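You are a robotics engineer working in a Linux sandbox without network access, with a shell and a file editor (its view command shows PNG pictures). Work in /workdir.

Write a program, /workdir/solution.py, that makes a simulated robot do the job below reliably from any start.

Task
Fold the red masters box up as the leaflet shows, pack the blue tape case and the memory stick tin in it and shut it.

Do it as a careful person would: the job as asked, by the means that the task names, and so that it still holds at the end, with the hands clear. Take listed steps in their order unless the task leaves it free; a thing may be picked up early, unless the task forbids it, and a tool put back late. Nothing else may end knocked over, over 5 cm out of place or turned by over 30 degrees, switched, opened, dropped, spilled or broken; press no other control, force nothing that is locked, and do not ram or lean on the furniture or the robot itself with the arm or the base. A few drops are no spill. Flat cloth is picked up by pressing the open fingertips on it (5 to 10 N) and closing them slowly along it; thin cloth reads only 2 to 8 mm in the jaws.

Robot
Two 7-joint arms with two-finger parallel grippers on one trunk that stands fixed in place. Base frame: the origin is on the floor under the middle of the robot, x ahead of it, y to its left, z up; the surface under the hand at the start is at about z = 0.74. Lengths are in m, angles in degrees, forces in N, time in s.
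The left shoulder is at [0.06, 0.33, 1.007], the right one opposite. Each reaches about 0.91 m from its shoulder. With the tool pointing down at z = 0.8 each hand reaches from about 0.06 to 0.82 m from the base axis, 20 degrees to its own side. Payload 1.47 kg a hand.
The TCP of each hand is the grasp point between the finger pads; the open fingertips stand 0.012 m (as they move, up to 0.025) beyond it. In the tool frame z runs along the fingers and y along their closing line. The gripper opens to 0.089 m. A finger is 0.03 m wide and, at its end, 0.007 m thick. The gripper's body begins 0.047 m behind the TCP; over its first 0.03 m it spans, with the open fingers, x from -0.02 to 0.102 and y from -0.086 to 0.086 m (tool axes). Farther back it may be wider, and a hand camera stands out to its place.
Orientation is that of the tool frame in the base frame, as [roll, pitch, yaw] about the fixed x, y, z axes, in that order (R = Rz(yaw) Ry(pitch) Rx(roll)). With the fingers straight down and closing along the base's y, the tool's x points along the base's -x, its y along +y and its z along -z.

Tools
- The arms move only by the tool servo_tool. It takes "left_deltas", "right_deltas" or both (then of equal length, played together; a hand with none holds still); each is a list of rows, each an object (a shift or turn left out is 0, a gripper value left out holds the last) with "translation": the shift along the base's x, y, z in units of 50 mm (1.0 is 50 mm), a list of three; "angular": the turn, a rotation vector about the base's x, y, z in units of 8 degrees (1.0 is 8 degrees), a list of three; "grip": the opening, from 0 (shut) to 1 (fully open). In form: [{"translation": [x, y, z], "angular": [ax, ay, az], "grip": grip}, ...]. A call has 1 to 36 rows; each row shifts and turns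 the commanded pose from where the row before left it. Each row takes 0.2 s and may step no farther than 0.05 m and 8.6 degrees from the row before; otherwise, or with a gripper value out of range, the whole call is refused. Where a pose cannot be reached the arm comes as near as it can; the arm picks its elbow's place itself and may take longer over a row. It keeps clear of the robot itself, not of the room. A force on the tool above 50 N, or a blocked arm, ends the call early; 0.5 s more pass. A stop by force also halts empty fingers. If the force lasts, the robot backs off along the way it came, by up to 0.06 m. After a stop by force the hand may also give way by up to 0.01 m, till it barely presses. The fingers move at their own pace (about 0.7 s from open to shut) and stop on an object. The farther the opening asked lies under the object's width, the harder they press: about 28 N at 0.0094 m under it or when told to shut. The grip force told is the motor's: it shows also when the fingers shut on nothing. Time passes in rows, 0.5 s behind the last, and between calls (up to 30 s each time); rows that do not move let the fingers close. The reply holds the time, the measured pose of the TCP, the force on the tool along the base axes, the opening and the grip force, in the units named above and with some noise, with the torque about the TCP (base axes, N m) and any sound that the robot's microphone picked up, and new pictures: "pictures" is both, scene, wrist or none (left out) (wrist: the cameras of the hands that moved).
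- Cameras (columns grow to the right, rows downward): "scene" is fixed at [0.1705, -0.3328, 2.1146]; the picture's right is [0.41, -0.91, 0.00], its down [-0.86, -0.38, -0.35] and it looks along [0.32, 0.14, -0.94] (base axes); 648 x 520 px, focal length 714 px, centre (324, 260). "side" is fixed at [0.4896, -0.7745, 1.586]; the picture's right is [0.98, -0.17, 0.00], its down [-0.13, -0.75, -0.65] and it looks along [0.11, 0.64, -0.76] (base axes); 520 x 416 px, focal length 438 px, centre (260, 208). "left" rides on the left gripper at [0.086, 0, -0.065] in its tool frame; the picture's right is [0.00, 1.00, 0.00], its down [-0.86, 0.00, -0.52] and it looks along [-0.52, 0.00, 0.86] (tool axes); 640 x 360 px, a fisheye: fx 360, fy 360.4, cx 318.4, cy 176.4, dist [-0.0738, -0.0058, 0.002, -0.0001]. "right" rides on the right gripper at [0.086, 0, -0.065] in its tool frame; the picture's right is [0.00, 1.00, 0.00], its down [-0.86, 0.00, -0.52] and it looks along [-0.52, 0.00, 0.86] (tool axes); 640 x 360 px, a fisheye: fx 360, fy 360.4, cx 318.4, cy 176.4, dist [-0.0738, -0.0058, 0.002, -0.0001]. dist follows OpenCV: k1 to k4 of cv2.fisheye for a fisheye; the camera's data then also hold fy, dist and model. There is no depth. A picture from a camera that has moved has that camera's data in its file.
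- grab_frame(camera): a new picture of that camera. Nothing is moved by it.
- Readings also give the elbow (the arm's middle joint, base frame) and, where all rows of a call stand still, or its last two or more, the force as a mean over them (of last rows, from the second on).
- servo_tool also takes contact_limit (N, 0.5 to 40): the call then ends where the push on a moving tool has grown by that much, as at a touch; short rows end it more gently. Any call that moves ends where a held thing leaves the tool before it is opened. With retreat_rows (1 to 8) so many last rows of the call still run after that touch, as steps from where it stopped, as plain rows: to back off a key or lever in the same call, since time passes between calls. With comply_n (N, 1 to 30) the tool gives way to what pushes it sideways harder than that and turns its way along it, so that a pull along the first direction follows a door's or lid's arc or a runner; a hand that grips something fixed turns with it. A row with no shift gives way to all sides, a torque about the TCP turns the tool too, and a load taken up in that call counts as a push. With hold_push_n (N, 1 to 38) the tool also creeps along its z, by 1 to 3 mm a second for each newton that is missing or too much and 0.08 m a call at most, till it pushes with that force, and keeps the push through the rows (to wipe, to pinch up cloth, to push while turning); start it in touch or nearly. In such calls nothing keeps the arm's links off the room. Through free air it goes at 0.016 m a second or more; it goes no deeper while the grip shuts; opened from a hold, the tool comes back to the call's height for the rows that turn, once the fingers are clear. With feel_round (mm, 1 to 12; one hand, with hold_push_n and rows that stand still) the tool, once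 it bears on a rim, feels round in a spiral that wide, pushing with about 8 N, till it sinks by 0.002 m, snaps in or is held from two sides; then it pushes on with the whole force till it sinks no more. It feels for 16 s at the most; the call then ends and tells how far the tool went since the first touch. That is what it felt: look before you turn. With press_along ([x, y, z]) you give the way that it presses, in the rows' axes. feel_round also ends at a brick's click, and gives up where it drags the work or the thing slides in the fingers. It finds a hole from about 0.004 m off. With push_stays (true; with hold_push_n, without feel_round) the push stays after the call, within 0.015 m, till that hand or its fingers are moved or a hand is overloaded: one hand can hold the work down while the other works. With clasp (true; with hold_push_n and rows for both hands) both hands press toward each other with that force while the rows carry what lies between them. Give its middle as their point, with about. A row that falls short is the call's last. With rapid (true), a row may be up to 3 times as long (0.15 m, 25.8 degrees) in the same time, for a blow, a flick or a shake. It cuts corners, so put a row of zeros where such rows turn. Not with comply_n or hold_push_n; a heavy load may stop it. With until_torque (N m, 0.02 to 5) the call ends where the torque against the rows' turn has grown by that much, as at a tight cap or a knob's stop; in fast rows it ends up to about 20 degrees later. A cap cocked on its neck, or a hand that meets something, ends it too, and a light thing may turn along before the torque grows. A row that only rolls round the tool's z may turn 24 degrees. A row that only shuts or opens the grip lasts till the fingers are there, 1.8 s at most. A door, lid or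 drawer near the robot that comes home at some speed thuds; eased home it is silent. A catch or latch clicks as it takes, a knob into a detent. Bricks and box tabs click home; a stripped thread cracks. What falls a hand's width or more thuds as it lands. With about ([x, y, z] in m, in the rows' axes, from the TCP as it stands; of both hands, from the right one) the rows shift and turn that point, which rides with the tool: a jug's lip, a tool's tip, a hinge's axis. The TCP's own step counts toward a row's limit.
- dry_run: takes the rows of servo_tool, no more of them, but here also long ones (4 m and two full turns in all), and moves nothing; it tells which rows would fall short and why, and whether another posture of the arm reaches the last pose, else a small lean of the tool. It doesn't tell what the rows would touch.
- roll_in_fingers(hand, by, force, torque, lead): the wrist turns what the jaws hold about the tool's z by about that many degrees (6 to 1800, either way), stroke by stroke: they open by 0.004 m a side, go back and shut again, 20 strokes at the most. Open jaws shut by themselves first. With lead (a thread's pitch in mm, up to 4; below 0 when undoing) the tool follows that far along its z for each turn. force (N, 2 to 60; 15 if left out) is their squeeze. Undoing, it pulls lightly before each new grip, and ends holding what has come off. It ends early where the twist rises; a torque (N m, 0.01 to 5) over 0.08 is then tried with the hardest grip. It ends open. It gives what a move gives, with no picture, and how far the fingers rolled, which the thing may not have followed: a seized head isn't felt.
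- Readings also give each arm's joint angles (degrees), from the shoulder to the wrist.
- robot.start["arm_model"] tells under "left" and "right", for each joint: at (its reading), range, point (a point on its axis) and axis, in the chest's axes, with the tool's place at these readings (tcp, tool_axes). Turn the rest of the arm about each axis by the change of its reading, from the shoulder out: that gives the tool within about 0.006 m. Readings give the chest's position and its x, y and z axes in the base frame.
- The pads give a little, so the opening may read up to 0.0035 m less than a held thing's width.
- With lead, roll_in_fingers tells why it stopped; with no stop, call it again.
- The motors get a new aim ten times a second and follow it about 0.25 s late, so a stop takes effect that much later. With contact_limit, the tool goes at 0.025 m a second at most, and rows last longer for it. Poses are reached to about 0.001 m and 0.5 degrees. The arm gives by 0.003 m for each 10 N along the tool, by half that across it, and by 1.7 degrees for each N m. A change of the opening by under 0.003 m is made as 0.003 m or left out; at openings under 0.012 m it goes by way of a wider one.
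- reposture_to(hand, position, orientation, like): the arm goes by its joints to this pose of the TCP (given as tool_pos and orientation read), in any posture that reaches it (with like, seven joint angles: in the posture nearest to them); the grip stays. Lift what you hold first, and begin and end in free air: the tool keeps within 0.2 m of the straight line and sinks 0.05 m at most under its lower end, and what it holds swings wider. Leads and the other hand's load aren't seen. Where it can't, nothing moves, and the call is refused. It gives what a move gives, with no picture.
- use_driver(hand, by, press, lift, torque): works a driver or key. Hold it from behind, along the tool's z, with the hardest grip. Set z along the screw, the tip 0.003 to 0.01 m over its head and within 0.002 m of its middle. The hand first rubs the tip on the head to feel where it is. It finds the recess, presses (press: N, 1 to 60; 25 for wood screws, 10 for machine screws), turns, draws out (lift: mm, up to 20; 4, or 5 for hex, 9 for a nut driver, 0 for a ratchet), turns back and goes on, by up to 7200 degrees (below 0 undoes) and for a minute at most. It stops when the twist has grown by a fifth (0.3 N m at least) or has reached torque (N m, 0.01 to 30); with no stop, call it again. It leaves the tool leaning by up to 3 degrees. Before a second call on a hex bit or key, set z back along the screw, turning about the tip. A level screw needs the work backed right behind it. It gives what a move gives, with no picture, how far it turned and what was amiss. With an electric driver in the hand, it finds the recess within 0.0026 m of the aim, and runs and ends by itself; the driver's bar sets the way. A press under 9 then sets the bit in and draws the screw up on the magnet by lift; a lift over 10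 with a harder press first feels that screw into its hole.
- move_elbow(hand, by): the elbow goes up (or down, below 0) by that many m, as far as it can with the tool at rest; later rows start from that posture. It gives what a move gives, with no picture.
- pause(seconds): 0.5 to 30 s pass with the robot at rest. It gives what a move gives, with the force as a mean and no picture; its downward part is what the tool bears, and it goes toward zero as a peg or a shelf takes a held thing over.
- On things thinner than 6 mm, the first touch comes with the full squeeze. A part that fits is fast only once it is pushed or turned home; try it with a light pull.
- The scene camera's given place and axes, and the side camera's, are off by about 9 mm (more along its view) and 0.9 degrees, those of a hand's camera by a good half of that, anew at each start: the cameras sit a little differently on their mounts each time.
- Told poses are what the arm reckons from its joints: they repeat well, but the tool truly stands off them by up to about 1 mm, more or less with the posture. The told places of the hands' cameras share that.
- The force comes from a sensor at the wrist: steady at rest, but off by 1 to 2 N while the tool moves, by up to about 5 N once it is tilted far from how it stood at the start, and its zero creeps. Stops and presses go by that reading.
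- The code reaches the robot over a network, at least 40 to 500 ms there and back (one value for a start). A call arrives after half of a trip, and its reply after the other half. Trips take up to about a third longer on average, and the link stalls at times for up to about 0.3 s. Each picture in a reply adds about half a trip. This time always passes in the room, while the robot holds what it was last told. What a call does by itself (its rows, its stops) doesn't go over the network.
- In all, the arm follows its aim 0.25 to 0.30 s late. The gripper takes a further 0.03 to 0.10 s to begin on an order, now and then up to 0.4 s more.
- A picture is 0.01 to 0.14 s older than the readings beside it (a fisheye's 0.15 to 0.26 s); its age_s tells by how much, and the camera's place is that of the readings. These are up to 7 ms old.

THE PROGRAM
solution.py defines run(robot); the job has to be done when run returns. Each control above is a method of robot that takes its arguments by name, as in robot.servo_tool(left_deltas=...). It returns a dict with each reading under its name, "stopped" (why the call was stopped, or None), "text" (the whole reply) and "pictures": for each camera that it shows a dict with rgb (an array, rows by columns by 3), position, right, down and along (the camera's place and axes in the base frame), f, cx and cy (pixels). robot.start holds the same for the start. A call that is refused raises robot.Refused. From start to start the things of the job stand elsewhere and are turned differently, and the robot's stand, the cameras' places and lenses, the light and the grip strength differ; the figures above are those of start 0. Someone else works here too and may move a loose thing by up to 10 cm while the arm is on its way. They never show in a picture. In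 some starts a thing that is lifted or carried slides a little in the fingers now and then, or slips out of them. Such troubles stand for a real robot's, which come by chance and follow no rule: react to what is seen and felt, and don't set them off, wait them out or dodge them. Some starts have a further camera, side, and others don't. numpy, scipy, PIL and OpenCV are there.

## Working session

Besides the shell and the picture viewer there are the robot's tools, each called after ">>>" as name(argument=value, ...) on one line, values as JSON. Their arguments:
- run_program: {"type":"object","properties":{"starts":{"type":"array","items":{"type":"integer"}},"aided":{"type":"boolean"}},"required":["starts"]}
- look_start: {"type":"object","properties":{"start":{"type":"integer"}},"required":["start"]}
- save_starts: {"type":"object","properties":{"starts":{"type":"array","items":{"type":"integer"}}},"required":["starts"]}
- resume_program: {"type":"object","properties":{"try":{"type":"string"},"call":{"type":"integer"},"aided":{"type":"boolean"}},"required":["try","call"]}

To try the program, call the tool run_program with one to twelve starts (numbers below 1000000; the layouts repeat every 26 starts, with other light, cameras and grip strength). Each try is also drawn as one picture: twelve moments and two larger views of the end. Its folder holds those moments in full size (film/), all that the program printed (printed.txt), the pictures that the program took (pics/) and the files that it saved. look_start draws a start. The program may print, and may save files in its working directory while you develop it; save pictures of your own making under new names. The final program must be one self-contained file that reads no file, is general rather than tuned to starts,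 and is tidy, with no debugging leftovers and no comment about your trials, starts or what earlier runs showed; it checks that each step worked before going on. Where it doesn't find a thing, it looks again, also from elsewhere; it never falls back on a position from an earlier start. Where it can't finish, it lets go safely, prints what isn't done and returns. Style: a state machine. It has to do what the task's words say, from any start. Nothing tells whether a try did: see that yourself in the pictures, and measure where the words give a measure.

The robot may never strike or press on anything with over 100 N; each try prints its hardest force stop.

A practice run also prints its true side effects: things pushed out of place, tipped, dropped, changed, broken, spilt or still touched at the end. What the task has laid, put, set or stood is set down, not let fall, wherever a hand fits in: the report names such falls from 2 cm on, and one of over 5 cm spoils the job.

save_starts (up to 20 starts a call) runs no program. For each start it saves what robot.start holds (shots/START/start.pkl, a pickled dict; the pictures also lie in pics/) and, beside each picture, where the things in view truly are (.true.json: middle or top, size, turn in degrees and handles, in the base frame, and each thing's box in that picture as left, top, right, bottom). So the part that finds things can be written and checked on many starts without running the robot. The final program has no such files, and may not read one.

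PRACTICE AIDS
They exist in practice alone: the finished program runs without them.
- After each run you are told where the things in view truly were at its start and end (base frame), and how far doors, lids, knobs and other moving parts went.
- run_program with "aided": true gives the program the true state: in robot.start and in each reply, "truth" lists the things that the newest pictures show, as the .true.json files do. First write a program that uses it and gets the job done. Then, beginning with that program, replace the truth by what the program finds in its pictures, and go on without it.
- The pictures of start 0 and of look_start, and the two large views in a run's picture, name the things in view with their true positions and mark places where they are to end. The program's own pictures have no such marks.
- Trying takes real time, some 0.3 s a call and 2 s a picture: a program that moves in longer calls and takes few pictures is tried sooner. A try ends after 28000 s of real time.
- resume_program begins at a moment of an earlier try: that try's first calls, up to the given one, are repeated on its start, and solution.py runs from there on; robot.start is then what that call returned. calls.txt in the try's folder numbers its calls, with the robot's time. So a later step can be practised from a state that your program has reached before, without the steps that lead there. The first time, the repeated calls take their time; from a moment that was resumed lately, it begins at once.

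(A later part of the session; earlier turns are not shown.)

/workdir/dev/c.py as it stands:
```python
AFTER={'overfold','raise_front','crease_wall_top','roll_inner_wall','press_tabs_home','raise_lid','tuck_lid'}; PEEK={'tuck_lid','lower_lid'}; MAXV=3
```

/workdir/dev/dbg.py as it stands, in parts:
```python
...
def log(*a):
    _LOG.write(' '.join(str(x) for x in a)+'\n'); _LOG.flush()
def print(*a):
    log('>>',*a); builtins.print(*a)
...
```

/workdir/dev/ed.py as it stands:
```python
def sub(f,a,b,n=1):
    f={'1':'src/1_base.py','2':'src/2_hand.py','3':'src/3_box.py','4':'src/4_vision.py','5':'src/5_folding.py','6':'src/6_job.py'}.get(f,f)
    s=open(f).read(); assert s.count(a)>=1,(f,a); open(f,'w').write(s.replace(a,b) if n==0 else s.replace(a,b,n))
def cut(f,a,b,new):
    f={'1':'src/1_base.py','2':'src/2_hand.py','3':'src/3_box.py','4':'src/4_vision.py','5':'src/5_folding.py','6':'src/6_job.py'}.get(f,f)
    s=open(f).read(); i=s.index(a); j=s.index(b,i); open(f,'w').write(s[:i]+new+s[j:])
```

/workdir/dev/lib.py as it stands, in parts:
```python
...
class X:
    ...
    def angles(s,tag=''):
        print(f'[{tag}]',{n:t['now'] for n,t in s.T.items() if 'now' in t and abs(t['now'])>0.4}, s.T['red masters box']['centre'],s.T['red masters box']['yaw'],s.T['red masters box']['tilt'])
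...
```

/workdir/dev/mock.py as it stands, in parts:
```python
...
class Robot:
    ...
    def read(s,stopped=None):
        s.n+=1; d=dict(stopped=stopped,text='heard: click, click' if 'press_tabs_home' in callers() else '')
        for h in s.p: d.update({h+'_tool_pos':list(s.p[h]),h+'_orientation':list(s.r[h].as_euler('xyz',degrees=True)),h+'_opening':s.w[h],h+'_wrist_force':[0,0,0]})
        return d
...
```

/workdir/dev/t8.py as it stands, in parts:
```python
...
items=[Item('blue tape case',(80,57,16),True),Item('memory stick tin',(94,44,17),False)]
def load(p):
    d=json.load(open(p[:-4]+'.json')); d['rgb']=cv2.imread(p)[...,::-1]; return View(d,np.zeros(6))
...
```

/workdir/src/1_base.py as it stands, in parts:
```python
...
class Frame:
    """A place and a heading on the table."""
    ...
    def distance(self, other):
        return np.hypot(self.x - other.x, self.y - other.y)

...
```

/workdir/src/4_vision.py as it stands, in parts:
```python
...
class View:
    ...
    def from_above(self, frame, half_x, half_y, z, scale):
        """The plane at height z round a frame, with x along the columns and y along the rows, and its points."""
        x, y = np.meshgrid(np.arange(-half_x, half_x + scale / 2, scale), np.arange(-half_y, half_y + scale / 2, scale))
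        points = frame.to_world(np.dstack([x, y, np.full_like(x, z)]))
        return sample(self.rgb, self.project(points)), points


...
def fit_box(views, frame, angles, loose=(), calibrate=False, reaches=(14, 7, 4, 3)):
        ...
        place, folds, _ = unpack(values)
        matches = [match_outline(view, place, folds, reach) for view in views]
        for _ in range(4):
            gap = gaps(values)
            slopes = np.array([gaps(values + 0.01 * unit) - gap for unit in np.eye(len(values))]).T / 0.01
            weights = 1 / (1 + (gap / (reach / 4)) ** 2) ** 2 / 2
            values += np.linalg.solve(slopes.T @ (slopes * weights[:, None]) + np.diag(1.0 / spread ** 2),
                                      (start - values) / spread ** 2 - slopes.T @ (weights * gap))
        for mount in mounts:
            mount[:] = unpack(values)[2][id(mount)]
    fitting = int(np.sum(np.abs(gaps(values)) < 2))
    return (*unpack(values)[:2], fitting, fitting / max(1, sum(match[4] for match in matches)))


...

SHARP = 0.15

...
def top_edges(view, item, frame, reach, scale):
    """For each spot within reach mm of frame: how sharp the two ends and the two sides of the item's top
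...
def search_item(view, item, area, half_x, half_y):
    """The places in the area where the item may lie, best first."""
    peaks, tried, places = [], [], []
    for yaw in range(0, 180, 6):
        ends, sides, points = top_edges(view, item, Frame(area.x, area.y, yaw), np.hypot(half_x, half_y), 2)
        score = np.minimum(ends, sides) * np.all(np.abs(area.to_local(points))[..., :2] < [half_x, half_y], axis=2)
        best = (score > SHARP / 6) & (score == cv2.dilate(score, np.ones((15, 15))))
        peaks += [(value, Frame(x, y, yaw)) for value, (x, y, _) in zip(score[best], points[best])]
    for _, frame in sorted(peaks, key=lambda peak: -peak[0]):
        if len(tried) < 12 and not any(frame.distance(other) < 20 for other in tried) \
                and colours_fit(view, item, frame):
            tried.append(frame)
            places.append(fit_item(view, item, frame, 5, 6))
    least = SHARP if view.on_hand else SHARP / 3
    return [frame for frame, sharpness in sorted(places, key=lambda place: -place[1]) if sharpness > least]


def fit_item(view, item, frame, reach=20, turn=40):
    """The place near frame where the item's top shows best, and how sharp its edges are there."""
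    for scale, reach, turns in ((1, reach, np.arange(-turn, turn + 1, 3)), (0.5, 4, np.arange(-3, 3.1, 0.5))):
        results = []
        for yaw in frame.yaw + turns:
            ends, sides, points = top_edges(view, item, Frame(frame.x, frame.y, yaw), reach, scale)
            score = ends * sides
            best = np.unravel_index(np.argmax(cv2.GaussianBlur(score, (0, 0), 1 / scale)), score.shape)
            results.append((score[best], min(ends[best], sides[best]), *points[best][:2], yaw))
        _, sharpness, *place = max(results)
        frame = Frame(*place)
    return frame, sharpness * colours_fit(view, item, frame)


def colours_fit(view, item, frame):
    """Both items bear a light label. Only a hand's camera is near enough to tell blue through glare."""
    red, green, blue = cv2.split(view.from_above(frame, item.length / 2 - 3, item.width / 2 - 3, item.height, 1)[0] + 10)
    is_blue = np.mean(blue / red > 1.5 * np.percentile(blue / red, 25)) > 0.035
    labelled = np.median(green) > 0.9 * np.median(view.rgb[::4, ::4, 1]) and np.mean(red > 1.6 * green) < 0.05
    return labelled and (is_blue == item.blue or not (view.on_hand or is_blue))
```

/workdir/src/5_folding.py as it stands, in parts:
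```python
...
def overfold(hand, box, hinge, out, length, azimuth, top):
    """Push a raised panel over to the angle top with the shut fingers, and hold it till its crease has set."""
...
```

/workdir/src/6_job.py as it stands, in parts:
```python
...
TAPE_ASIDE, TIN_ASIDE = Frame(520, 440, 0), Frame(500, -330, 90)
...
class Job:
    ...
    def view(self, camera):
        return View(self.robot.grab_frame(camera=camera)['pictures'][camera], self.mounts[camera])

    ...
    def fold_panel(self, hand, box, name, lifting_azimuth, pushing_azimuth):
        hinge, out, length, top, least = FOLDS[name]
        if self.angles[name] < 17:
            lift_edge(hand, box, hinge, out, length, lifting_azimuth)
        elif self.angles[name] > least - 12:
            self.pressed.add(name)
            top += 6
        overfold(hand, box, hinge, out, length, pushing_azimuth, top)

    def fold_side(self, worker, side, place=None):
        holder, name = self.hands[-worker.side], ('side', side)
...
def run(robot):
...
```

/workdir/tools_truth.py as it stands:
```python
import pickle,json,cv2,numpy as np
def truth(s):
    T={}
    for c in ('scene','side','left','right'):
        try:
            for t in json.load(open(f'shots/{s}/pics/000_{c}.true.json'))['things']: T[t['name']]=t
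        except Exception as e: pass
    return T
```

```bash
cd /workdir; ./B; ls runs/077_start13/pics/*left.png | tr '\n' ' ' | sed 's/runs.077_start13.pics.//g' | cut -c1-400; cat > /tmp/a.py <<'E'
import sys; sys.argv=['','']; sys.path.insert(0,'/workdir/dev')
from t8 import *
S=eval(open('runs/077_start13/saved.txt').read()); m=np.array(S['pack_tape']['mounts']['left'])
ims=[]
for p in sorted(glob.glob('runs/077_start13/pics/*left.png'))[-4:-2]:
    v=load(p); v.mount=m; F=Frame(516,439,0); it=items[0]
    f,sh=fit_item(v,it,F); e,sd,_=top_edges(v,it,f,2,0.5)
    print(p,v.position.round(),f.origin.round(),f.yaw-F.yaw,sh,e.max(),sd.max(),colours_fit(v,it,f), np.median(v.rgb[...,1]))
    ims+=[cv2.resize(v.rgb[...,::-1].astype(np.uint8),None,fx=.67,fy=.67),v.from_above(F,60,60,16,.5)[0][...,::-1].astype(np.uint8)]
cv2.imwrite('v/m.png',np.hstack(ims))
E
python3 /tmp/a.py
```

```text
454_left.png 482_left.png 485_left.png 487_left.png 489_left.png 491_left.png 493_left.png 495_left.png 497_left.png 499_left.png 501_left.png 503_left.png 512_left.png 514_left.png 516_left.png 518_left.png 520_left.png 522_left.png 524_left.png 526_left.png 528_left.png 530_left.png 532_left.png 541_left.png 543_left.png 545_left.png 547_left.png 549_left.png 551_left.png 553_left.png 555_left.p
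runs/077_start13/pics/555_left.png [601. 437. 134.] [519. 438.   0.] 0.5 0.0 0.45466012 0.38183224 False 168.0
runs/077_start13/pics/557_left.png [516. 540. 228.] [516. 438.   0.] 0.0 0.40613443 0.44785672 0.469609 True 170.0
```

View /workdir/v/m.png

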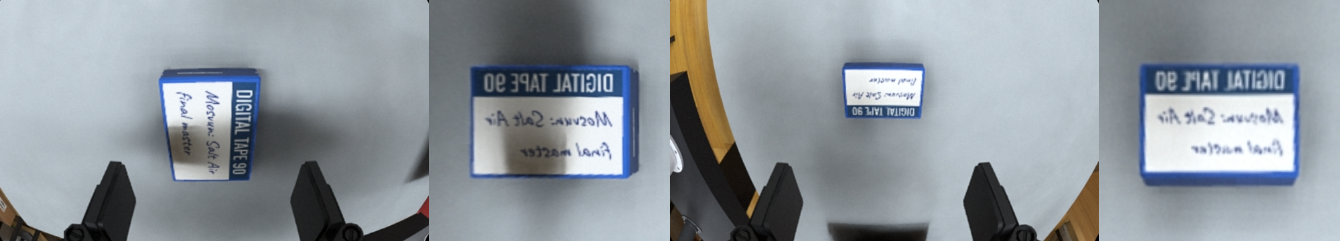

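```bash
cd /workdir; python3 - <<'E'
import sys; sys.path.insert(0,'dev')
from ed import *
sub('4',"return frame, sharpness * colours_fit(view, item, frame)","return frame, sharpness")
sub('4',"""    return [frame for frame, sharpness in sorted(places, key=lambda place: -place[1]) if sharpness > least]""",
"""    return [frame for frame, sharpness in sorted(places, key=lambda place: -place[1])
            if sharpness > least and colours_fit(view, item, frame)]""")
sub('4',"np.median(green) > 0.9 * np.median","np.percentile(green, 75) > 0.9 * np.median")
sub('4',"""        for mount in mounts:
            mount[:]""","""            values[3:3 + len(loose)] = np.maximum(values[3:3 + len(loose)], -3)
        for mount in mounts:
            mount[:]""")
sub('6',"""        overfold(hand, box, hinge, out, length, pushing_azimuth, top)
""","""        overfold(hand, box, hinge, out, length, pushing_azimuth, top)
        self.angles[name] = least
""")
E
./R 077_start13 pack_tape
```

```text
077_start13 call 423 calls.txt has 508
```

>>> resume_program(try="077_start13", call=423, aided=true)

```text
start 13: the program ran to its end; ended at 1207 s after 93 calls; force stops 0; side effects: none; picture: runs/078_start13/film.png
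truly, at the start (base frame, m): red masters box middle [0.518, 0.163, 0.741], turned -70.0 degrees; blue tape case middle [0.427, 0.361, 0.748], turned -92.0 degrees; red masters box inside top [0.519, 0.164, 0.743], turned -70.0 degrees; memory stick tin middle [0.498, -0.091, 0.748], turned -7.0 degrees; red masters box left front ear middle [0.394, 0.235, 0.741], turned to 0.0 degrees (shut 90.0, open 0.0); red masters box right front ear middle [0.47, 0.028, 0.741], turned to 0.0 degrees (shut 90.0, open 0.0); red masters box left side middle [0.48, 0.267, 0.741], turned to 0.0 degrees (shut 90.0, open 0.0); red masters box front wall middle [0.433, 0.132, 0.741], turned to -0.0 degrees (shut 90.0, open 0.0); red masters box wall top middle [0.412, 0.124, 0.741], turned to 0.0 degrees (shut 90.0, open 0.0); red masters box inner wall middle [0.391, 0.117, 0.741], turned to 0.0 degrees (shut 90.0, open 0.0); red masters box left back ear middle [0.564, 0.298, 0.741], turned to 0.0 degrees (shut 90.0, open 0.0); red masters box right side middle [0.556, 0.059, 0.741], turned to 0.0 degrees (shut 90.0, open 0.0); red masters box back wall middle [0.603, 0.195, 0.741], turned to 0.0 degrees (shut 90.0, open 0.0); red masters box left lid wing middle [0.651, 0.32, 0.741], turned to 0.0 degrees (shut 90.0, open 0.0); red masters box right back ear middle [0.64, 0.091, 0.741], turned to 0.0 degrees (shut 90.0, open 0.0)
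truly, at the end (base frame, m): red masters box middle [0.516, -0.023, 0.741], turned 0.0 degrees; blue tape case middle [0.48, -0.018, 0.751], turned -90.0 degrees; red masters box inside top [0.516, -0.021, 0.743], turned 0.0 degrees; memory stick tin middle [0.557, -0.014, 0.751], turned -89.0 degrees
truly, parts that move: red masters box left front ear turns from 90 (shut) to 0 (open) degrees: 0 at the start, 0 to 89.4 on the way, 89.4 at the end; red masters box right front ear turns from 90 (shut) to 0 (open) degrees: 0 at the start, 0 to 89.5 on the way, 89.5 at the end; red masters box left side turns from 90 (shut) to 0 (open) degrees: 0 at the start, 0 to 89.1 on the way, 89.1 at the end; red masters box front wall turns from 90 (shut) to 0 (open) degrees: -0 at the start, -0 to 90.5 on the way, 89.2 at the end; red masters box wall top turns from 90 (shut) to 0 (open) degrees: 0 at the start, 0 to 88.7 on the way, 88.7 at the end; red masters box inner wall turns from 90 (shut) to 0 (open) degrees: 0 at the start, 0 to 90.3 on the way, 90.3 at the end; red masters box left back ear turns from 90 (shut) to 0 (open) degrees: 0 at the start, 0 to 90.1 on the way, 89.5 at the end; red masters box right side turns from 90 (shut) to 0 (open) degrees: 0 at the start, 0 to 89.1 on the way, 89.1 at the end
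The box is folded, packed and shut.
```

```bash
cd /workdir; ./L 170
```

```text
/workdir/runs/078_start13
[pack_tape] call 423 t=1014
  fit measure 425 err [1.  0.2] 0.7 97 BW~19 | LS=89 RS=89 LF=89 RF=90 LB=80 RB=79 FW=89 WT=89 IW=90 BW=17 LID=3 LW=90 RW=94 FL=72
  item tape case 429 516,438,0 true [516. 439.   8.] 180 tilt 0
[pack_tape1] call 438 t=1049
  fit measure 442 err [ 0.8 -0.1] 0.7 96 BW~18 | 
  item tape case 456 478,-16,90 true [479. -18.  11.] -90 tilt 0
[pack_tin] call 456 t=1086
  fit measure 458 err [ 1.2 -0.2] 0.7 97 BW~18 | 
  item tin 460 500,-324,90 true [ 500. -324.    8.] -90 tilt 0
[pack_tin1] call 469 t=1112
  fit measure 471 err [1.  0.1] 0.7 97 BW~18 | 
  item tin 473 556,-14,92 true [556. -15.  11.] -89 tilt 0
[shut_lid] call 473 t=1117
  fit measure 475 err [ 1.  -0.1] 0.7 96/96/67/77/80/80 BW~18 LID~2 | 
  after raise_lid 483 LB=90 RB=90 BW=91 LID=38
     tuck_l 485 aim [48.2  0.  85. ] at [49.4 -0.7 86.1] w58.3 F [ 0.7 -0.5  1.5]  LID=42
     lower_ 489 aim [48.2 -0.  43.9] at [48.6 -0.9 45.4] w58.7 F [-1.  -0.2  2.4]  LID=70
     tuck_l 491 aim [-68.9   0.   43.4] at [-69.6   0.7  42.9] w0.0 F [-2.8 -0.2  0.2]  LID=69 FL=106
     lower_ 493 aim [48.2 -0.  33.2] at [48.9 -0.9 37.6] w59.8 F [1.8 1.  7.5]  RB=89 BW=85 LID=83
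     lower_ 495 aim [48.2 -0.  32. ] at [48.8 -1.1 37. ] w59.8 F [1.7 1.2 8.2]  
     tuck_l 497 aim [-144.9    0.    78.4] at [-144.4    1.    79. ] w0.0 F [-0.1 -0.4  0.1]  BW=87 LID=88 FL=90
     lower_ 499 aim [48.2 -0.  25.1] at [48.8 -1.1 27.1] w59.0 F [0.7 0.6 3.8]  LID=94 FL=86
     tuck_l 502 aim [58.2 -0.  75.1] at [59.4 -1.3 76. ] w58.3 F [-0.  -0.3 -0.2]  
  after tuck_lid 503 
[shut_lid1] call 503 t=1174
  fit measure 507 err [0.7 2. ] 0.9 58/56/47/71/68/80 BW~88 LID~93 | 
  fit shut_li 512 err [-0.4  0.7] 0.8 79/78 BW~85 LID~95 | 
>> The box is folded, packed and shut.
END LS=89 RS=89 LF=89 RF=90 LB=90 RB=89 FW=89 WT=89 IW=90 BW=87 LID=94 LW=90 RW=94 FL=85
calls 516 t 1206.6
```

```bash
cd /workdir; ./B; ls runs/078_start13/film | tail -3; ls runs/078_start13/pics/*.png | sed 's/.*pics.//' | tr '\n' ' ' | cut -c300-; grep -E "^4(4[2-9]|5[0-6]) " runs/078_start13/trace.txt | cut -c1-140; python3 -c "
import cv2; im=cv2.imread('runs/078_start13/film.png'); print(im.shape); h=im.shape[0]; cv2.imwrite('v/m.png',im[int(h*.58):])"
```

```text
09_1207s.png
10_1207s.png
11_1207s.png
png 550_left.png 552_left.png 554_right.png 556_left.png 559_left.png 560_scene.png 564_right.png 569_left.png 573_scene.png 
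443 1060 servo R find_item/view_from L[299.6 449.9 244.1] F[ 0.5  0.2 -0. ] w0.0 R[478.7 -30.1 162.7] F[-0.2 -0.4  0.3] w88.9 J[[64, -90, -4
445 1063 servo R park/rise L[299.6 449.9 244.1] F[ 0.4  0.1 -0. ] w0.0 R[478.8 -30.2 162.7] F[-0.3 -0.7  0.2] w88.9 J[[64, -90, -45, 142, -5
446 1067 servo R let_go/park L[299.7 449.9 244.1] F[ 0.3  0.2 -0. ] w0.0 R[ 299.4 -450.6  243.5] F[-0.6 -1.   0.3] w0.0 J[[64, -90, -45, 142
448 1074 servo R find_item/view_from L[299.7 449.8 244.1] F[ 0.2  0.  -0.1] w0.0 R[459.3 -19.2 162.6] F[-0.1 -0.2  0. ] w88.6 J[[64, -90, -4
450 1078 servo R find_item/view_from L[299.7 449.8 244.1] F[0.3 0.3 0.1] w0.0 R[ 477.8 -322.4  161. ] F[-0.3 -0.9  0.3] w88.6 J[[64, -90, -4
453 1084 servo R find_item/view_from L[299.7 449.8 244.1] F[-0.1 -0.   0. ] w0.0 R[ 554.7 -235.1  162.1] F[ 0.1 -0.2  0.1] w88.6 J[[64, -90,
455 1086 servo R find_item/view_from L[299.6 450.  244.1] F[ 0.2  0.3 -0.3] w0.0 R[ 560.2 -158.1  162.6] F[ 0.1 -0.2  0.3] w88.6 J[[64, -90,
(1000, 1280, 3)
```

View /workdir/v/m.png

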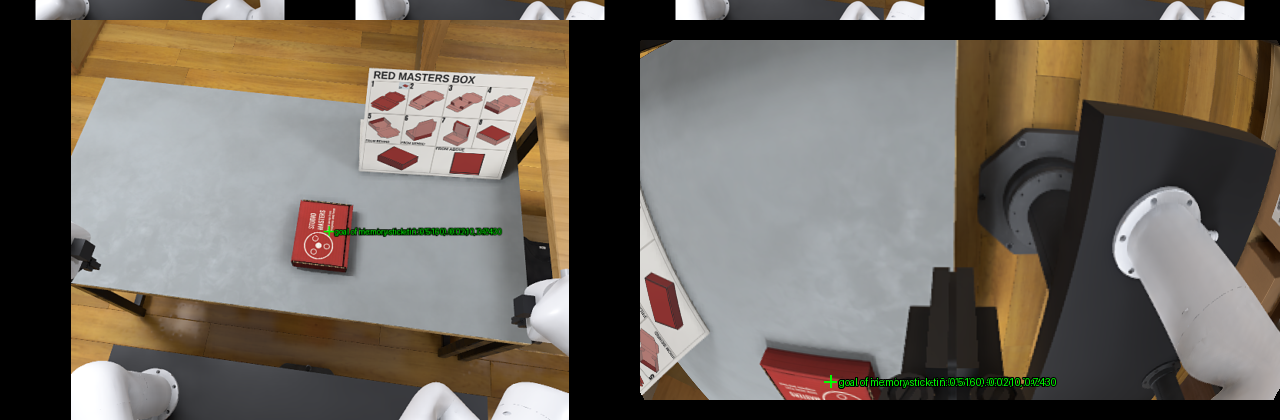

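```bash
cd /workdir; ls runs/078_start13/pics/*right.png | sed 's/.*pics.//' | tr '\n' ' '; cat > /tmp/a.py <<'E'
import sys; sys.argv=['','']; sys.path.insert(0,'/workdir/dev')
from t8 import *
S=eval(open('runs/078_start13/saved.txt').read()); m=np.array(S['pack_tape']['mounts']['right'])
ims=[]
for p in sorted(glob.glob('runs/078_start13/pics/*right.png')):
    v=load(p); v.mount=m; F=Frame(479,-18,90); it=items[0]
    if np.hypot(*(v.position[:2]-[479,-116]))>30 or v.position[2]>240: continue
    f,sh=fit_item(v,it,F); e,sd,_=top_edges(v,it,f,2,0.5)
    red, green, blue = cv2.split(v.from_above(f, 37, 25.5, 16, 1)[0] + 10)
    print(p,v.position.round(),f.origin.round(),f.yaw-F.yaw,sh,e.max(),sd.max(),colours_fit(v,it,f), np.median(v.rgb[...,1]),np.mean(blue / red > 1.5 * np.percentile(blue / red, 25)),np.mean(red > 1.6 * green),[x.origin for x in search_item(v,it,Frame(479,-18),200,160)])
    ims+=[cv2.resize(v.rgb[...,::-1].astype(np.uint8),None,fx=.67,fy=.67),v.from_above(F,60,60,16,.5)[0][...,::-1].astype(np.uint8)]
cv2.imwrite('v/m.png',np.hstack(ims[:4]))
E
python3 /tmp/a.py
```

```text
478_right.png 480_right.png 498_right.png 500_right.png 505_right.png 507_right.png 510_right.png 512_right.png 514_right.png 516_right.png 518_right.png 527_right.png 529_right.png 531_right.png 548_right.png 554_right.png 564_right.png runs/078_start13/pics/500_right.png [ 480. -117.  228.] [481. -17.   0.] 1.0 0.648399 0.6570161 0.66623837 False 75.0 0.0 0.0 []
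runs/078_start13/pics/505_right.png [ 460. -106.  227.] [480. -16.   0.] 0.5 0.6060021 0.697536 0.6077168 False 66.0 0.0 0.0 []
```

View /workdir/v/m.png

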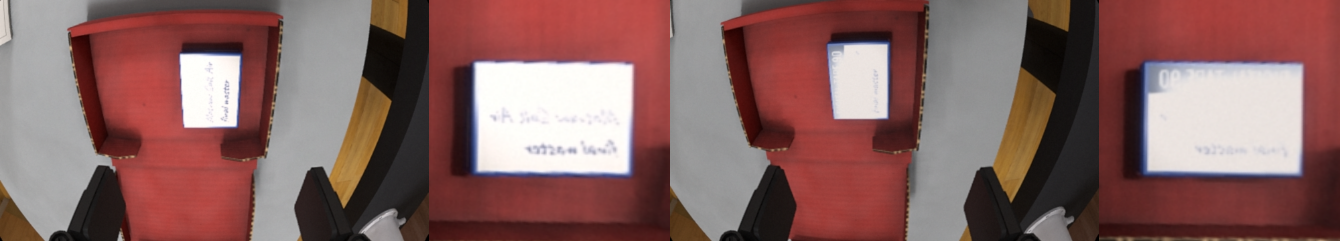

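```bash
cd /workdir; python3 - <<'E'
import sys; sys.path.insert(0,'dev')
from ed import *
sub('4','''"""Both items bear a light label. Only a hand's camera is near enough to tell blue through glare."""''','''"""Both items bear a light label. Glare may hide the tape case's blue, but the tin never shows any."""''')
sub('4',"return labelled and (is_blue == item.blue or not (view.on_hand or is_blue))","return labelled and (item.blue or not is_blue)")
E
./B; cat > /tmp/a.py <<'E'
import sys; sys.argv=['','']; sys.path.insert(0,'/workdir/dev')
from t8 import *
def w2(p):
    v=load(p); run=p.split('/')[1]; s=int(run.split('start')[1]); T=truth(s%26); o=[]
    S=eval(open(f'runs/{run}/saved.txt').read()); v.mount=np.array(list(S.values())[-1]['mounts']['left' if 'left' in p else 'right'])
    c=v.position+v.axes[2]*(v.position[2]/-v.axes[2][2])
    for i,goals in zip(items,((TAPE_ASIDE,Frame(479,-18),Frame(341,335),Frame(506,261)),(TIN_ASIDE,Frame(556,-15)))):
        for f in search_item(v,i,Frame(*c[:2]),200,160)[:1]:
            F=Frame(*np.array(T[i.name]['centre'][:2])*1000)
            o.append((i.name[:4],'ok' if min(f.distance(g) for g in (F,*goals))<12 else f'?{p[5:]} {f.x:.0f},{f.y:.0f}',round(float(fit_item(v,i,f,4,3)[1]),2)))
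    return o
ps=[p for p in sorted(glob.glob('runs/078*/pics/*.png')+glob.glob('runs/076*/pics/0[0-7]*.png')+glob.glob('runs/071*/pics/0[0-5]*.png')) if ('left' in p or 'right' in p) and '/000_' not in p]
with Pool(2) as P: R=[x for r in P.map(w2,ps) for x in r]
print(len(ps))
for n in ('blue','memo'):
    ok=sorted(x[2] for x in R if x[0]==n and x[1]=='ok'); print(n,len(ok),ok); print(*[x[1:] for x in R if x[0]==n and x[1]!='ok'],sep='\n')
E
python3 /tmp/a.py
```

```text
112
blue 46 [0.15, 0.16, 0.17, 0.18, 0.21, 0.21, 0.22, 0.27, 0.27, 0.28, 0.29, 0.31, 0.31, 0.32, 0.32, 0.32, 0.33, 0.34, 0.34, 0.35, 0.36, 0.37, 0.39, 0.39, 0.39, 0.4, 0.4, 0.41, 0.41, 0.41, 0.41, 0.41, 0.43, 0.43, 0.43, 0.45, 0.46, 0.46, 0.47, 0.47, 0.48, 0.5, 0.51, 0.51, 0.61, 0.65]
('?071_start2/pics/009_right.png 510,46', 0.16)
('?071_start2/pics/056_right.png 730,-246', 0.16)
memo 18 [0.25, 0.25, 0.3, 0.33, 0.36, 0.38, 0.39, 0.44, 0.46, 0.46, 0.47, 0.47, 0.49, 0.49, 0.55, 0.55, 0.55, 0.57]
```

```bash
cd /workdir; python3 - <<'E'
import sys; sys.path.insert(0,'dev')
from ed import *
sub('4',"SHARP = 0.15","SHARP, FAINT = 0.2, 0.05")
sub('4',"SHARP / 6","FAINT / 2")
sub('4',"else SHARP / 3","else FAINT")
E
echo "AFTER={'overfold','raise_front','crease_wall_top','roll_inner_wall','press_tabs_home','raise_lid','tuck_lid'}; PEEK={'lower_lid'}; TRACE={'lift_edge','tuck_lid'}; MAXV=3" > dev/c.py
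cat > S <<'E'
#!/bin/bash
# ./S run [pattern] : short summary of each start of a batch
for d in $(ls -d /workdir/runs/$1_* | sort -V); do echo "== $(basename $d)"; grep -E "${2:-^>>|STOP|Trace|Error|END|calls|[2-9]\] call|  ! .*(reach|clear|thud)}" $d/log.txt | cut -c1-${3:-170}; done
E
./B; python3 dev/mock.py 5 | tail -2 | cut -c380-; ./B dev/dbg.py dev/c.py
```

```text
(no output)
```

>>> run_program(starts=[5,6,7,8,9,11], aided=true)

```text
start 5: the program ran to its end; ended at 1110 s after 450 calls; force stops 0; side effects: none; picture: runs/079_start5/film.png
truly, at the start (base frame, m): red masters box middle [0.489, 0.107, 0.741], turned -126.0 degrees; blue tape case middle [0.499, 0.343, 0.748], turned -83.0 degrees; red masters box inside top [0.49, 0.106, 0.743], turned -126.0 degrees; memory stick tin middle [0.429, -0.163, 0.748], turned -77.0 degrees; red masters box right back ear middle [0.496, -0.035, 0.741], turned to 0.0 degrees (shut 90.0, open 0.0); red masters box right lid wing middle [0.573, -0.08, 0.741], turned to 0.0 degrees (shut 90.0, open 0.0); red masters box right side middle [0.423, 0.018, 0.741], turned to 0.0 degrees (shut 90.0, open 0.0); red masters box inner wall middle [0.38, 0.187, 0.741], turned to 0.0 degrees (shut 90.0, open 0.0); red masters box wall top middle [0.397, 0.174, 0.741], turned to 0.0 degrees (shut 90.0, open 0.0); red masters box back wall middle [0.562, 0.053, 0.741], turned to 0.0 degrees (shut 90.0, open 0.0); red masters box left front ear middle [0.48, 0.25, 0.741], turned to 0.0 degrees (shut 90.0, open 0.0); red masters box front wall middle [0.415, 0.161, 0.741], turned to -0.0 degrees (shut 90.0, open 0.0); red masters box right front ear middle [0.349, 0.072, 0.741], turned to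 0.0 degrees (shut 90.0, open 0.0); red masters box lid middle [0.631, 0.003, 0.741], turned to 0.0 degrees (shut 90.0, open 0.0); red masters box lid flap middle [0.696, -0.045, 0.741], turned to 0.0 degrees (shut 90.0, open 0.0); red masters box left side middle [0.554, 0.196, 0.741], turned to 0.0 degrees (shut 90.0, open 0.0)
truly, at the end (base frame, m): red masters box middle [0.521, -0.026, 0.741], turned -1.0 degrees; blue tape case middle [0.485, -0.013, 0.751], turned -91.0 degrees; red masters box inside top [0.522, -0.024, 0.743], turned -1.0 degrees; memory stick tin middle [0.561, -0.019, 0.751], turned -92.0 degrees; red masters box left front ear middle [0.452, -0.092, 0.761], turned to 89.4 degrees (shut 90.0, open 0.0)
truly, parts that move: red masters box right back ear turns from 90 (shut) to 0 (open) degrees: 0 at the start, -23.4 to 146.5 on the way, 89.2 at the end; red masters box right lid wing turns from 90 (shut) to 0 (open) degrees: 0 at the start, 0 to 160 on the way, 94 at the end; red masters box right side turns from 90 (shut) to 0 (open) degrees: 0 at the start, 0 to 144.2 on the way, 88.8 at the end; red masters box inner wall turns from 90 (shut) to 0 (open) degrees: 0 at the start, -0.2 to 107.9 on the way, 90.3 at the end; red masters box wall top turns from 90 (shut) to 0 (open) degrees: 0 at the start, 0 to 100.2 on the way, 88.7 at the end; red masters box back wall turns from 90 (shut) to 0 (open) degrees: 0 at the start, -0.2 to 90.7 on the way, 86.6 at the end; red masters box left front ear turns from 90 (shut) to 0 (open) degrees: 0 at the start, -38.8 to 145.3 on the way, 89.4 at the end; red masters box front wall turns from 90 (shut) to 0 (open) degrees: -0 at the start, -0 to 90.7 on the way, 89.2 at the end
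The box is folded, packed and shut.

start 6: the program ran to its end; ended at 868 s after 306 calls; force stops 0; side effects: none; picture: runs/079_start6/film.png
truly, at the start (base frame, m): red masters box middle [0.517, 0.015, 0.741], turned -77.0 degrees; blue tape case middle [0.441, 0.193, 0.748], turned 11.0 degrees; red masters box inside top [0.519, 0.015, 0.743], turned -77.0 degrees; memory stick tin middle [0.487, -0.265, 0.748], turned -93.0 degrees; red masters box left front ear middle [0.404, 0.103, 0.741], turned to 0.0 degrees (shut 90.0, open 0.0); red masters box left side middle [0.493, 0.123, 0.741], turned to 0.0 degrees (shut 90.0, open 0.0); red masters box left back ear middle [0.581, 0.142, 0.741], turned to 0.0 degrees (shut 90.0, open 0.0); red masters box front wall middle [0.429, -0.005, 0.741], turned to -0.0 degrees (shut 90.0, open 0.0); red masters box wall top middle [0.407, -0.01, 0.741], turned to 0.0 degrees (shut 90.0, open 0.0); red masters box inner wall middle [0.385, -0.014, 0.741], turned to 0.0 degrees (shut 90.0, open 0.0); red masters box right front ear middle [0.452, -0.113, 0.741], turned to 0.0 degrees (shut 90.0, open 0.0); red masters box back wall middle [0.606, 0.035, 0.741], turned to 0.0 degrees (shut 90.0, open 0.0); red masters box left lid wing middle [0.67, 0.153, 0.741], turned to 0.0 degrees (shut 90.0, open 0.0); red masters box right side middle [0.541, -0.093, 0.741], turned to 0.0 degrees (shut 90.0, open 0.0); red masters box lid middle [0.689, 0.054, 0.741], turned to 0.0 degrees (shut 90.0, open 0.0); red masters box right back ear middle [0.629, -0.073, 0.741], turned to 0.0 degrees (shut 90.0, open 0.0)
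truly, at the end (base frame, m): red masters box middle [0.511, -0.028, 0.742], turned 0.0 degrees; blue tape case middle [0.52, 0.44, 0.748], turned 0.0 degrees; red masters box inside top [0.511, -0.027, 0.743], turned 0.0 degrees; memory stick tin middle [0.501, -0.332, 0.748], turned -90.0 degrees; red masters box lid flap middle [0.514, 0.229, 0.742], turned to 0.0 degrees (shut 90.0, open 0.0); red masters box left lid wing middle [0.412, 0.151, 0.742], turned to 0.0 degrees (shut 90.0, open 0.0); red masters box left front ear middle [0.441, -0.099, 0.763], turned to 82.5 degrees (shut 90.0, open 0.0); red masters box wall top middle [0.511, -0.122, 0.775], turned to 58.2 degrees (shut 90.0, open 0.0); red masters box lid middle [0.513, 0.148, 0.742], turned to -0.0 degrees (shut 90.0, open 0.0); red masters box inner wall middle [0.511, -0.105, 0.787], turned to 39.7 degrees (shut 90.0, open 0.0)
truly, parts that move: red masters box left front ear turns from 90 (shut) to 0 (open) degrees: 0 at the start, -27.9 to 141.4 on the way, 82.5 at the end; red masters box left side turns from 90 (shut) to 0 (open) degrees: 0 at the start, 0 to 146.3 on the way, 84.4 at the end; red masters box left back ear turns from 90 (shut) to 0 (open) degrees: 0 at the start, -27.9 to 144.8 on the way, 80.6 at the end; red masters box front wall turns from 90 (shut) to 0 (open) degrees: -0 at the start, -0 to 92.1 on the way, 52 at the end; red masters box wall top turns from 90 (shut) to 0 (open) degrees: 0 at the start, 0 to 101.4 on the way, 58.2 at the end; red masters box inner wall turns from 90 (shut) to 0 (open) degrees: 0 at the start, -1.8 to 73 on the way, 39.7 at the end; red masters box right front ear turns from 90 (shut) to 0 (open) degrees: 0 at the start, -31.6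 to 139.3 on the way, 84.6 at the end; red masters box back wall turns from 90 (shut) to 0 (open) degrees: 0 at the start, -0.2 to 0.1 on the way, 0 at the end
fold_front: the inner wall did not come down
fold_front: the inner wall did not come down
fold_front: the box does not look as expected

start 7: the program ran to its end; ended at 1105 s after 454 calls; force stops 1, the hardest at 50 N; side effects: none; picture: runs/079_start7/film.png
truly, at the start (base frame, m): red masters box middle [0.506, -0.022, 0.741], turned -113.0 degrees; blue tape case middle [0.555, 0.181, 0.748], turned -90.0 degrees; red masters box inside top [0.507, -0.023, 0.743], turned -113.0 degrees; memory stick tin middle [0.545, -0.315, 0.748], turned -88.0 degrees; red masters box left front ear middle [0.466, 0.116, 0.741], turned to 0.0 degrees (shut 90.0, open 0.0); red masters box wall top middle [0.402, 0.023, 0.741], turned to 0.0 degrees (shut 90.0, open 0.0); red masters box front wall middle [0.423, 0.014, 0.741], turned to -0.0 degrees (shut 90.0, open 0.0); red masters box inner wall middle [0.382, 0.032, 0.741], turned to 0.0 degrees (shut 90.0, open 0.0); red masters box left side middle [0.55, 0.079, 0.741], turned to 0.0 degrees (shut 90.0, open 0.0); red masters box left back ear middle [0.632, 0.043, 0.741], turned to 0.0 degrees (shut 90.0, open 0.0); red masters box right front ear middle [0.378, -0.087, 0.741], turned to 0.0 degrees (shut 90.0, open 0.0); red masters box back wall middle [0.589, -0.058, 0.741], turned to -0.0 degrees (shut 90.0, open 0.0); red masters box right side middle [0.462, -0.124, 0.741], turned to 0.0 degrees (shut 90.0, open 0.0); red masters box right back ear middle [0.544, -0.159, 0.741], turned to 0.0 degrees (shut 90.0,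 open 0.0); red masters box left lid wing middle [0.71, -0.001, 0.741], turned to 0.0 degrees (shut 90.0, open 0.0); red masters box lid middle [0.668, -0.092, 0.741], turned to 0.0 degrees (shut 90.0, open 0.0)
truly, at the end (base frame, m): red masters box middle [0.52, -0.023, 0.741], turned -1.0 degrees; blue tape case middle [0.486, -0.013, 0.751], turned -91.0 degrees; red masters box inside top [0.52, -0.021, 0.743], turned -1.0 degrees; memory stick tin middle [0.559, -0.016, 0.751], turned -91.0 degrees
truly, parts that move: red masters box left front ear turns from 90 (shut) to 0 (open) degrees: 0 at the start, -26.4 to 144.5 on the way, 89.4 at the end; red masters box wall top turns from 90 (shut) to 0 (open) degrees: 0 at the start, 0 to 99.2 on the way, 85.1 at the end; red masters box front wall turns from 90 (shut) to 0 (open) degrees: -0 at the start, -0 to 91.7 on the way, 89.2 at the end; red masters box inner wall turns from 90 (shut) to 0 (open) degrees: 0 at the start, -0.1 to 108.2 on the way, 93.8 at the end; red masters box left side turns from 90 (shut) to 0 (open) degrees: 0 at the start, 0 to 145.4 on the way, 89.4 at the end; red masters box left back ear turns from 90 (shut) to 0 (open) degrees: 0 at the start, -26.4 to 145.7 on the way, 89.2 at the end; red masters box right front ear turns from 90 (shut) to 0 (open) degrees: 0 at the start, -24.1 to 141.9 on the way, 89.5 at the end; red masters box back wall turns from 90 (shut) to 0 (open) degrees: -0 at the start, -0.3 to 90.7 on the way, 86.8 at the end
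clear_tape_away: the left arm stopped in row 12 (left hand): the force on the tool passed its limit at 50 N (the readings are from after the stop); the commanded pose is now the measured one
The box is folded, packed and shut.

start 8: the program ran to its end; ended at 814 s after 315 calls; force stops 0; side effects: none; picture: runs/079_start8/film.png
truly, at the start (base frame, m): red masters box middle [0.547, -0.001, 0.741], turned -67.0 degrees; blue tape case middle [0.464, 0.195, 0.748], turned -87.0 degrees; red masters box inside top [0.548, -0.001, 0.743], turned -67.0 degrees; memory stick tin middle [0.538, -0.25, 0.748], turned -96.0 degrees; red masters box right front ear middle [0.506, -0.139, 0.741], turned to 0.0 degrees (shut 90.0, open 0.0); red masters box inner wall middle [0.423, -0.055, 0.741], turned to 0.0 degrees (shut 90.0, open 0.0); red masters box wall top middle [0.443, -0.046, 0.741], turned to 0.0 degrees (shut 90.0, open 0.0); red masters box front wall middle [0.463, -0.037, 0.741], turned to -0.0 degrees (shut 90.0, open 0.0); red masters box left side middle [0.503, 0.1, 0.741], turned to 0.0 degrees (shut 90.0, open 0.0); red masters box left front ear middle [0.419, 0.064, 0.741], turned to 0.0 degrees (shut 90.0, open 0.0); red masters box right side middle [0.591, -0.103, 0.741], turned to 0.0 degrees (shut 90.0, open 0.0); red masters box left back ear middle [0.585, 0.136, 0.741], turned to 0.0 degrees (shut 90.0, open 0.0); red masters box right back ear middle [0.673, -0.067, 0.741], turned to 0.0 degrees (shut 90.0, open 0.0); red masters box left lid wing middle [0.671, 0.163, 0.741], turned to 0.0 degrees (shut 90.0, open 0.0); red masters box back wall middle [0.63, 0.035, 0.741], turned to 0.0 degrees (shut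 90.0, open 0.0)
truly, at the end (base frame, m): red masters box middle [0.513, -0.029, 0.741], turned -2.0 degrees; blue tape case middle [0.515, 0.44, 0.748], turned -180.0 degrees; red masters box inside top [0.513, -0.028, 0.743], turned -2.0 degrees; memory stick tin middle [0.501, -0.33, 0.748], turned -91.0 degrees; red masters box lid flap middle [0.521, 0.217, 0.804], turned to 0.0 degrees (shut 90.0, open 0.0); red masters box left lid wing middle [0.417, 0.146, 0.777], turned to 0.1 degrees (shut 90.0, open 0.0); red masters box lid middle [0.518, 0.141, 0.777], turned to -0.2 degrees (shut 90.0, open 0.0); red masters box left front ear middle [0.442, -0.096, 0.761], turned to 89.5 degrees (shut 90.0, open 0.0)
truly, parts that move: red masters box right front ear turns from 90 (shut) to 0 (open) degrees: 0 at the start, -28.9 to 139.4 on the way, 89.5 at the end; red masters box inner wall turns from 90 (shut) to 0 (open) degrees: 0 at the start, -0.1 to 107.8 on the way, 90 at the end; red masters box wall top turns from 90 (shut) to 0 (open) degrees: 0 at the start, 0 to 98.9 on the way, 89 at the end; red masters box front wall turns from 90 (shut) to 0 (open) degrees: -0 at the start, -0 to 90.6 on the way, 89.2 at the end; red masters box left side turns from 90 (shut) to 0 (open) degrees: 0 at the start, 0 to 145.4 on the way, 88.9 at the end; red masters box left front ear turns from 90 (shut) to 0 (open) degrees: 0 at the start, -26.5 to 148.2 on the way, 89.5 at the end; red masters box right side turns from 90 (shut) to 0 (open) degrees: 0 at the start, 0 to 146.7 on the way, 89 at the end; red masters box left back ear turns from 90 (shut) to 0 (open) degrees: 0 at the start, -26.5 to 146.6 on the way, 81.4 at the end
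fold_wings_and_flap: the box does not look as expected
fold_wings_and_flap: the box does not look as expected
fold_wings_and_flap: the box does not look as expected

start 9: the program ran to its end; ended at 1181 s after 483 calls; force stops 0; side effects: none; picture: runs/079_start9/film.png
truly, at the start (base frame, m): red masters box middle [0.532, -0.059, 0.741], turned -95.0 degrees; blue tape case middle [0.522, 0.158, 0.748], turned -91.0 degrees; red masters box inside top [0.534, -0.059, 0.743], turned -95.0 degrees; memory stick tin middle [0.501, -0.302, 0.748], turned -87.0 degrees; red masters box left front ear middle [0.45, 0.059, 0.741], turned to 0.0 degrees (shut 90.0, open 0.0); red masters box left side middle [0.541, 0.051, 0.741], turned to 0.0 degrees (shut 90.0, open 0.0); red masters box right front ear middle [0.431, -0.161, 0.741], turned to 0.0 degrees (shut 90.0, open 0.0); red masters box right side middle [0.523, -0.169, 0.741], turned to 0.0 degrees (shut 90.0, open 0.0); red masters box front wall middle [0.442, -0.051, 0.741], turned to -0.0 degrees (shut 90.0, open 0.0); red masters box wall top middle [0.419, -0.05, 0.741], turned to 0.0 degrees (shut 90.0, open 0.0); red masters box inner wall middle [0.397, -0.048, 0.741], turned to 0.0 degrees (shut 90.0, open 0.0); red masters box left back ear middle [0.631, 0.043, 0.741], turned to 0.0 degrees (shut 90.0, open 0.0); red masters box right back ear middle [0.612, -0.177, 0.741], turned to 0.0 degrees (shut 90.0, open 0.0); red masters box back wall middle [0.622, -0.067, 0.741], turned to 0.0 degrees (shut 90.0, open 0.0); red masters box right lid wing middle [0.702, -0.175, 0.741], turned to 0.0 degrees (shut 90.0, open 0.0); red masters box left lid wing middle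 [0.719, 0.027, 0.741], turned to 0.0 degrees (shut 90.0, open 0.0)
truly, at the end (base frame, m): red masters box middle [0.52, -0.02, 0.741], turned 0.0 degrees; blue tape case middle [0.484, -0.009, 0.751], turned -90.0 degrees; red masters box inside top [0.52, -0.018, 0.743], turned 0.0 degrees; memory stick tin middle [0.56, -0.01, 0.751], turned -90.0 degrees
truly, parts that move: red masters box left front ear turns from 90 (shut) to 0 (open) degrees: 0 at the start, -27.9 to 141.1 on the way, 89.5 at the end; red masters box left side turns from 90 (shut) to 0 (open) degrees: 0 at the start, 0 to 146.3 on the way, 89.3 at the end; red masters box right front ear turns from 90 (shut) to 0 (open) degrees: 0 at the start, -24.1 to 145.6 on the way, 89.5 at the end; red masters box right side turns from 90 (shut) to 0 (open) degrees: 0 at the start, 0 to 144.5 on the way, 89.3 at the end; red masters box front wall turns from 90 (shut) to 0 (open) degrees: -0 at the start, -0 to 90.9 on the way, 89.2 at the end; red masters box wall top turns from 90 (shut) to 0 (open) degrees: 0 at the start, 0 to 99.6 on the way, 87.5 at the end; red masters box inner wall turns from 90 (shut) to 0 (open) degrees: 0 at the start, -0.9 to 108.1 on the way, 91.4 at the end; red masters box left back ear turns from 90 (shut) to 0 (open) degrees: 0 at the start, -27.9 to 144.4 on the way, 89.3 at the end
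fold_wings_and_flap: the pad found no edge to push
The box is folded, packed and shut.

start 11: the program ran to its end; ended at 889 s after 320 calls; force stops 1, the hardest at 50 N; side effects: none; picture: runs/079_start11/film.png
truly, at the start (base frame, m): red masters box middle [0.513, 0.043, 0.741], turned -83.0 degrees; blue tape case middle [0.49, 0.216, 0.748], turned -89.0 degrees; red masters box inside top [0.515, 0.043, 0.743], turned -83.0 degrees; memory stick tin middle [0.422, -0.181, 0.748], turned 2.0 degrees; red masters box left side middle [0.5, 0.153, 0.741], turned to 0.0 degrees (shut 90.0, open 0.0); red masters box left front ear middle [0.409, 0.142, 0.741], turned to 0.0 degrees (shut 90.0, open 0.0); red masters box left back ear middle [0.59, 0.163, 0.741], turned to 0.0 degrees (shut 90.0, open 0.0); red masters box right front ear middle [0.435, -0.077, 0.741], turned to 0.0 degrees (shut 90.0, open 0.0); red masters box right side middle [0.526, -0.067, 0.741], turned to 0.0 degrees (shut 90.0, open 0.0); red masters box left lid wing middle [0.679, 0.164, 0.741], turned to 0.0 degrees (shut 90.0, open 0.0); red masters box front wall middle [0.423, 0.032, 0.741], turned to -0.0 degrees (shut 90.0, open 0.0); red masters box wall top middle [0.401, 0.03, 0.741], turned to 0.0 degrees (shut 90.0, open 0.0); red masters box inner wall middle [0.379, 0.027, 0.741], turned to 0.0 degrees (shut 90.0, open 0.0); red masters box back wall middle [0.604, 0.054, 0.741], turned to 0.0 degrees (shut 90.0, open 0.0); red masters box right back ear middle [0.616, -0.056, 0.741], turned to 0.0 degrees (shut 90.0, open 0.0); red masters box lid middle [0.688, 0.064, 0.741], turned to 0.0 degrees (shut 90.0, open 0.0)
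truly, at the end (base frame, m): red masters box middle [0.506, -0.023, 0.742], turned -1.0 degrees; blue tape case middle [0.523, 0.439, 0.748], turned 180.0 degrees; red masters box inside top [0.506, -0.022, 0.743], turned -1.0 degrees; memory stick tin middle [0.499, -0.326, 0.748], turned -90.0 degrees; red masters box lid flap middle [0.508, 0.234, 0.741], turned to 0.0 degrees (shut 90.0, open 0.0); red masters box left lid wing middle [0.407, 0.157, 0.742], turned to 0.0 degrees (shut 90.0, open 0.0); red masters box lid middle [0.508, 0.153, 0.742], turned to -0.0 degrees (shut 90.0, open 0.0); red masters box left front ear middle [0.436, -0.093, 0.762], turned to 83.9 degrees (shut 90.0, open 0.0); red masters box wall top middle [0.505, -0.117, 0.775], turned to 58.8 degrees (shut 90.0, open 0.0)
truly, parts that move: red masters box left side turns from 90 (shut) to 0 (open) degrees: 0 at the start, 0 to 145.9 on the way, 86.3 at the end; red masters box left front ear turns from 90 (shut) to 0 (open) degrees: 0 at the start, -27.9 to 139.8 on the way, 83.9 at the end; red masters box left back ear turns from 90 (shut) to 0 (open) degrees: 0 at the start, -27.9 to 146.1 on the way, 81.4 at the end; red masters box right front ear turns from 90 (shut) to 0 (open) degrees: 0 at the start, -24 to 140.9 on the way, 83.2 at the end; red masters box right side turns from 90 (shut) to 0 (open) degrees: 0 at the start, 0 to 144.4 on the way, 85.4 at the end; red masters box left lid wing turns from 90 (shut) to 0 (open) degrees: 0 at the start, 0 to 0 on the way, 0 at the end; red masters box front wall turns from 90 (shut) to 0 (open) degrees: -0 at the start, -0 to 92.1 on the way, 52.1 at the end; red masters box wall top turns from 90 (shut) to 0 (open) degrees: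 0 at the start, 0 to 102.4 on the way, 58.8 at the end
fold_front: the right arm stopped in row 11 (right hand): the force on the tool passed its limit at 50 N (the readings are from after the stop); the commanded pose is now the measured one
fold_front: the inner wall did not come down
fold_front: the inner wall did not come down
```

```bash
cd /workdir; ./S 079
```

```text
== 079_start5
>> The box is folded, packed and shut.
END LS=89 RS=89 LF=89 RF=89 LB=89 RB=89 FW=89 WT=89 IW=90 BW=87 LID=93 LW=93 RW=94 FL=86
calls 450 t 1109.2
== 079_start6
>> fold_front: the inner wall did not come down
>> fold_front: the inner wall did not come down
[fold_front2] call 292 t=830
>> fold_front: the box does not look as expected
[fold_front3] call 305 t=867
END LS=84 RS=87 LF=82 RF=85 LB=81 RB=80 FW=52 WT=58 IW=40 BW=0 LID=-0 LW=0 RW=0 FL=0
calls 306 t 867.4
== 079_start7
   STOP 32 stopped in row 12 (left hand): the force on the tool passed its limit at 50 N (the readings are from after the stop); the commanded pose is now the measured on
>> clear_tape_away: the left arm stopped in row 12 (left hand): the force on the tool passed its limit at 50 N (the readings are from after the stop); the commanded pose 
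[clear_tape_away2] call 47 t=110
>> The box is folded, packed and shut.
END LS=89 RS=89 LF=89 RF=90 LB=89 RB=89 FW=89 WT=85 IW=94 BW=87 LID=95 LW=92 RW=95 FL=85
calls 454 t 1104.5
== 079_start8
>> fold_wings_and_flap: the box does not look as expected
>> fold_wings_and_flap: the box does not look as expected
[fold_wings_and_flap2] call 305 t=795
>> fold_wings_and_flap: the box does not look as expected
[fold_wings_and_flap3] call 314 t=814
END LS=89 RS=89 LF=90 RF=90 LB=81 RB=82 FW=89 WT=89 IW=90 BW=20 LID=-0 LW=0 RW=0 FL=0
calls 315 t 814.1
== 079_start9
>> fold_wings_and_flap: the pad found no edge to push
[fold_wings_and_flap2] call 399 t=997
>> The box is folded, packed and shut.
END LS=89 RS=89 LF=90 RF=90 LB=89 RB=89 FW=89 WT=88 IW=91 BW=87 LID=95 LW=89 RW=92 FL=84
calls 483 t 1180.7
== 079_start11
   STOP 262 stopped in row 11 (right hand): the force on the tool passed its limit at 50 N (the readings are from after the stop); the commanded pose is now the measured 
>> fold_front: the right arm stopped in row 11 (right hand): the force on the tool passed its limit at 50 N (the readings are from after the stop); the commanded pose is 
>> fold_front: the inner wall did not come down
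[fold_front2] call 293 t=814
>> fold_front: the inner wall did not come down
[fold_front3] call 319 t=888
END LS=86 RS=85 LF=84 RF=83 LB=81 RB=81 FW=52 WT=59 IW=42 BW=0 LID=-0 LW=0 RW=0 FL=0
calls 320 t 888.0
```

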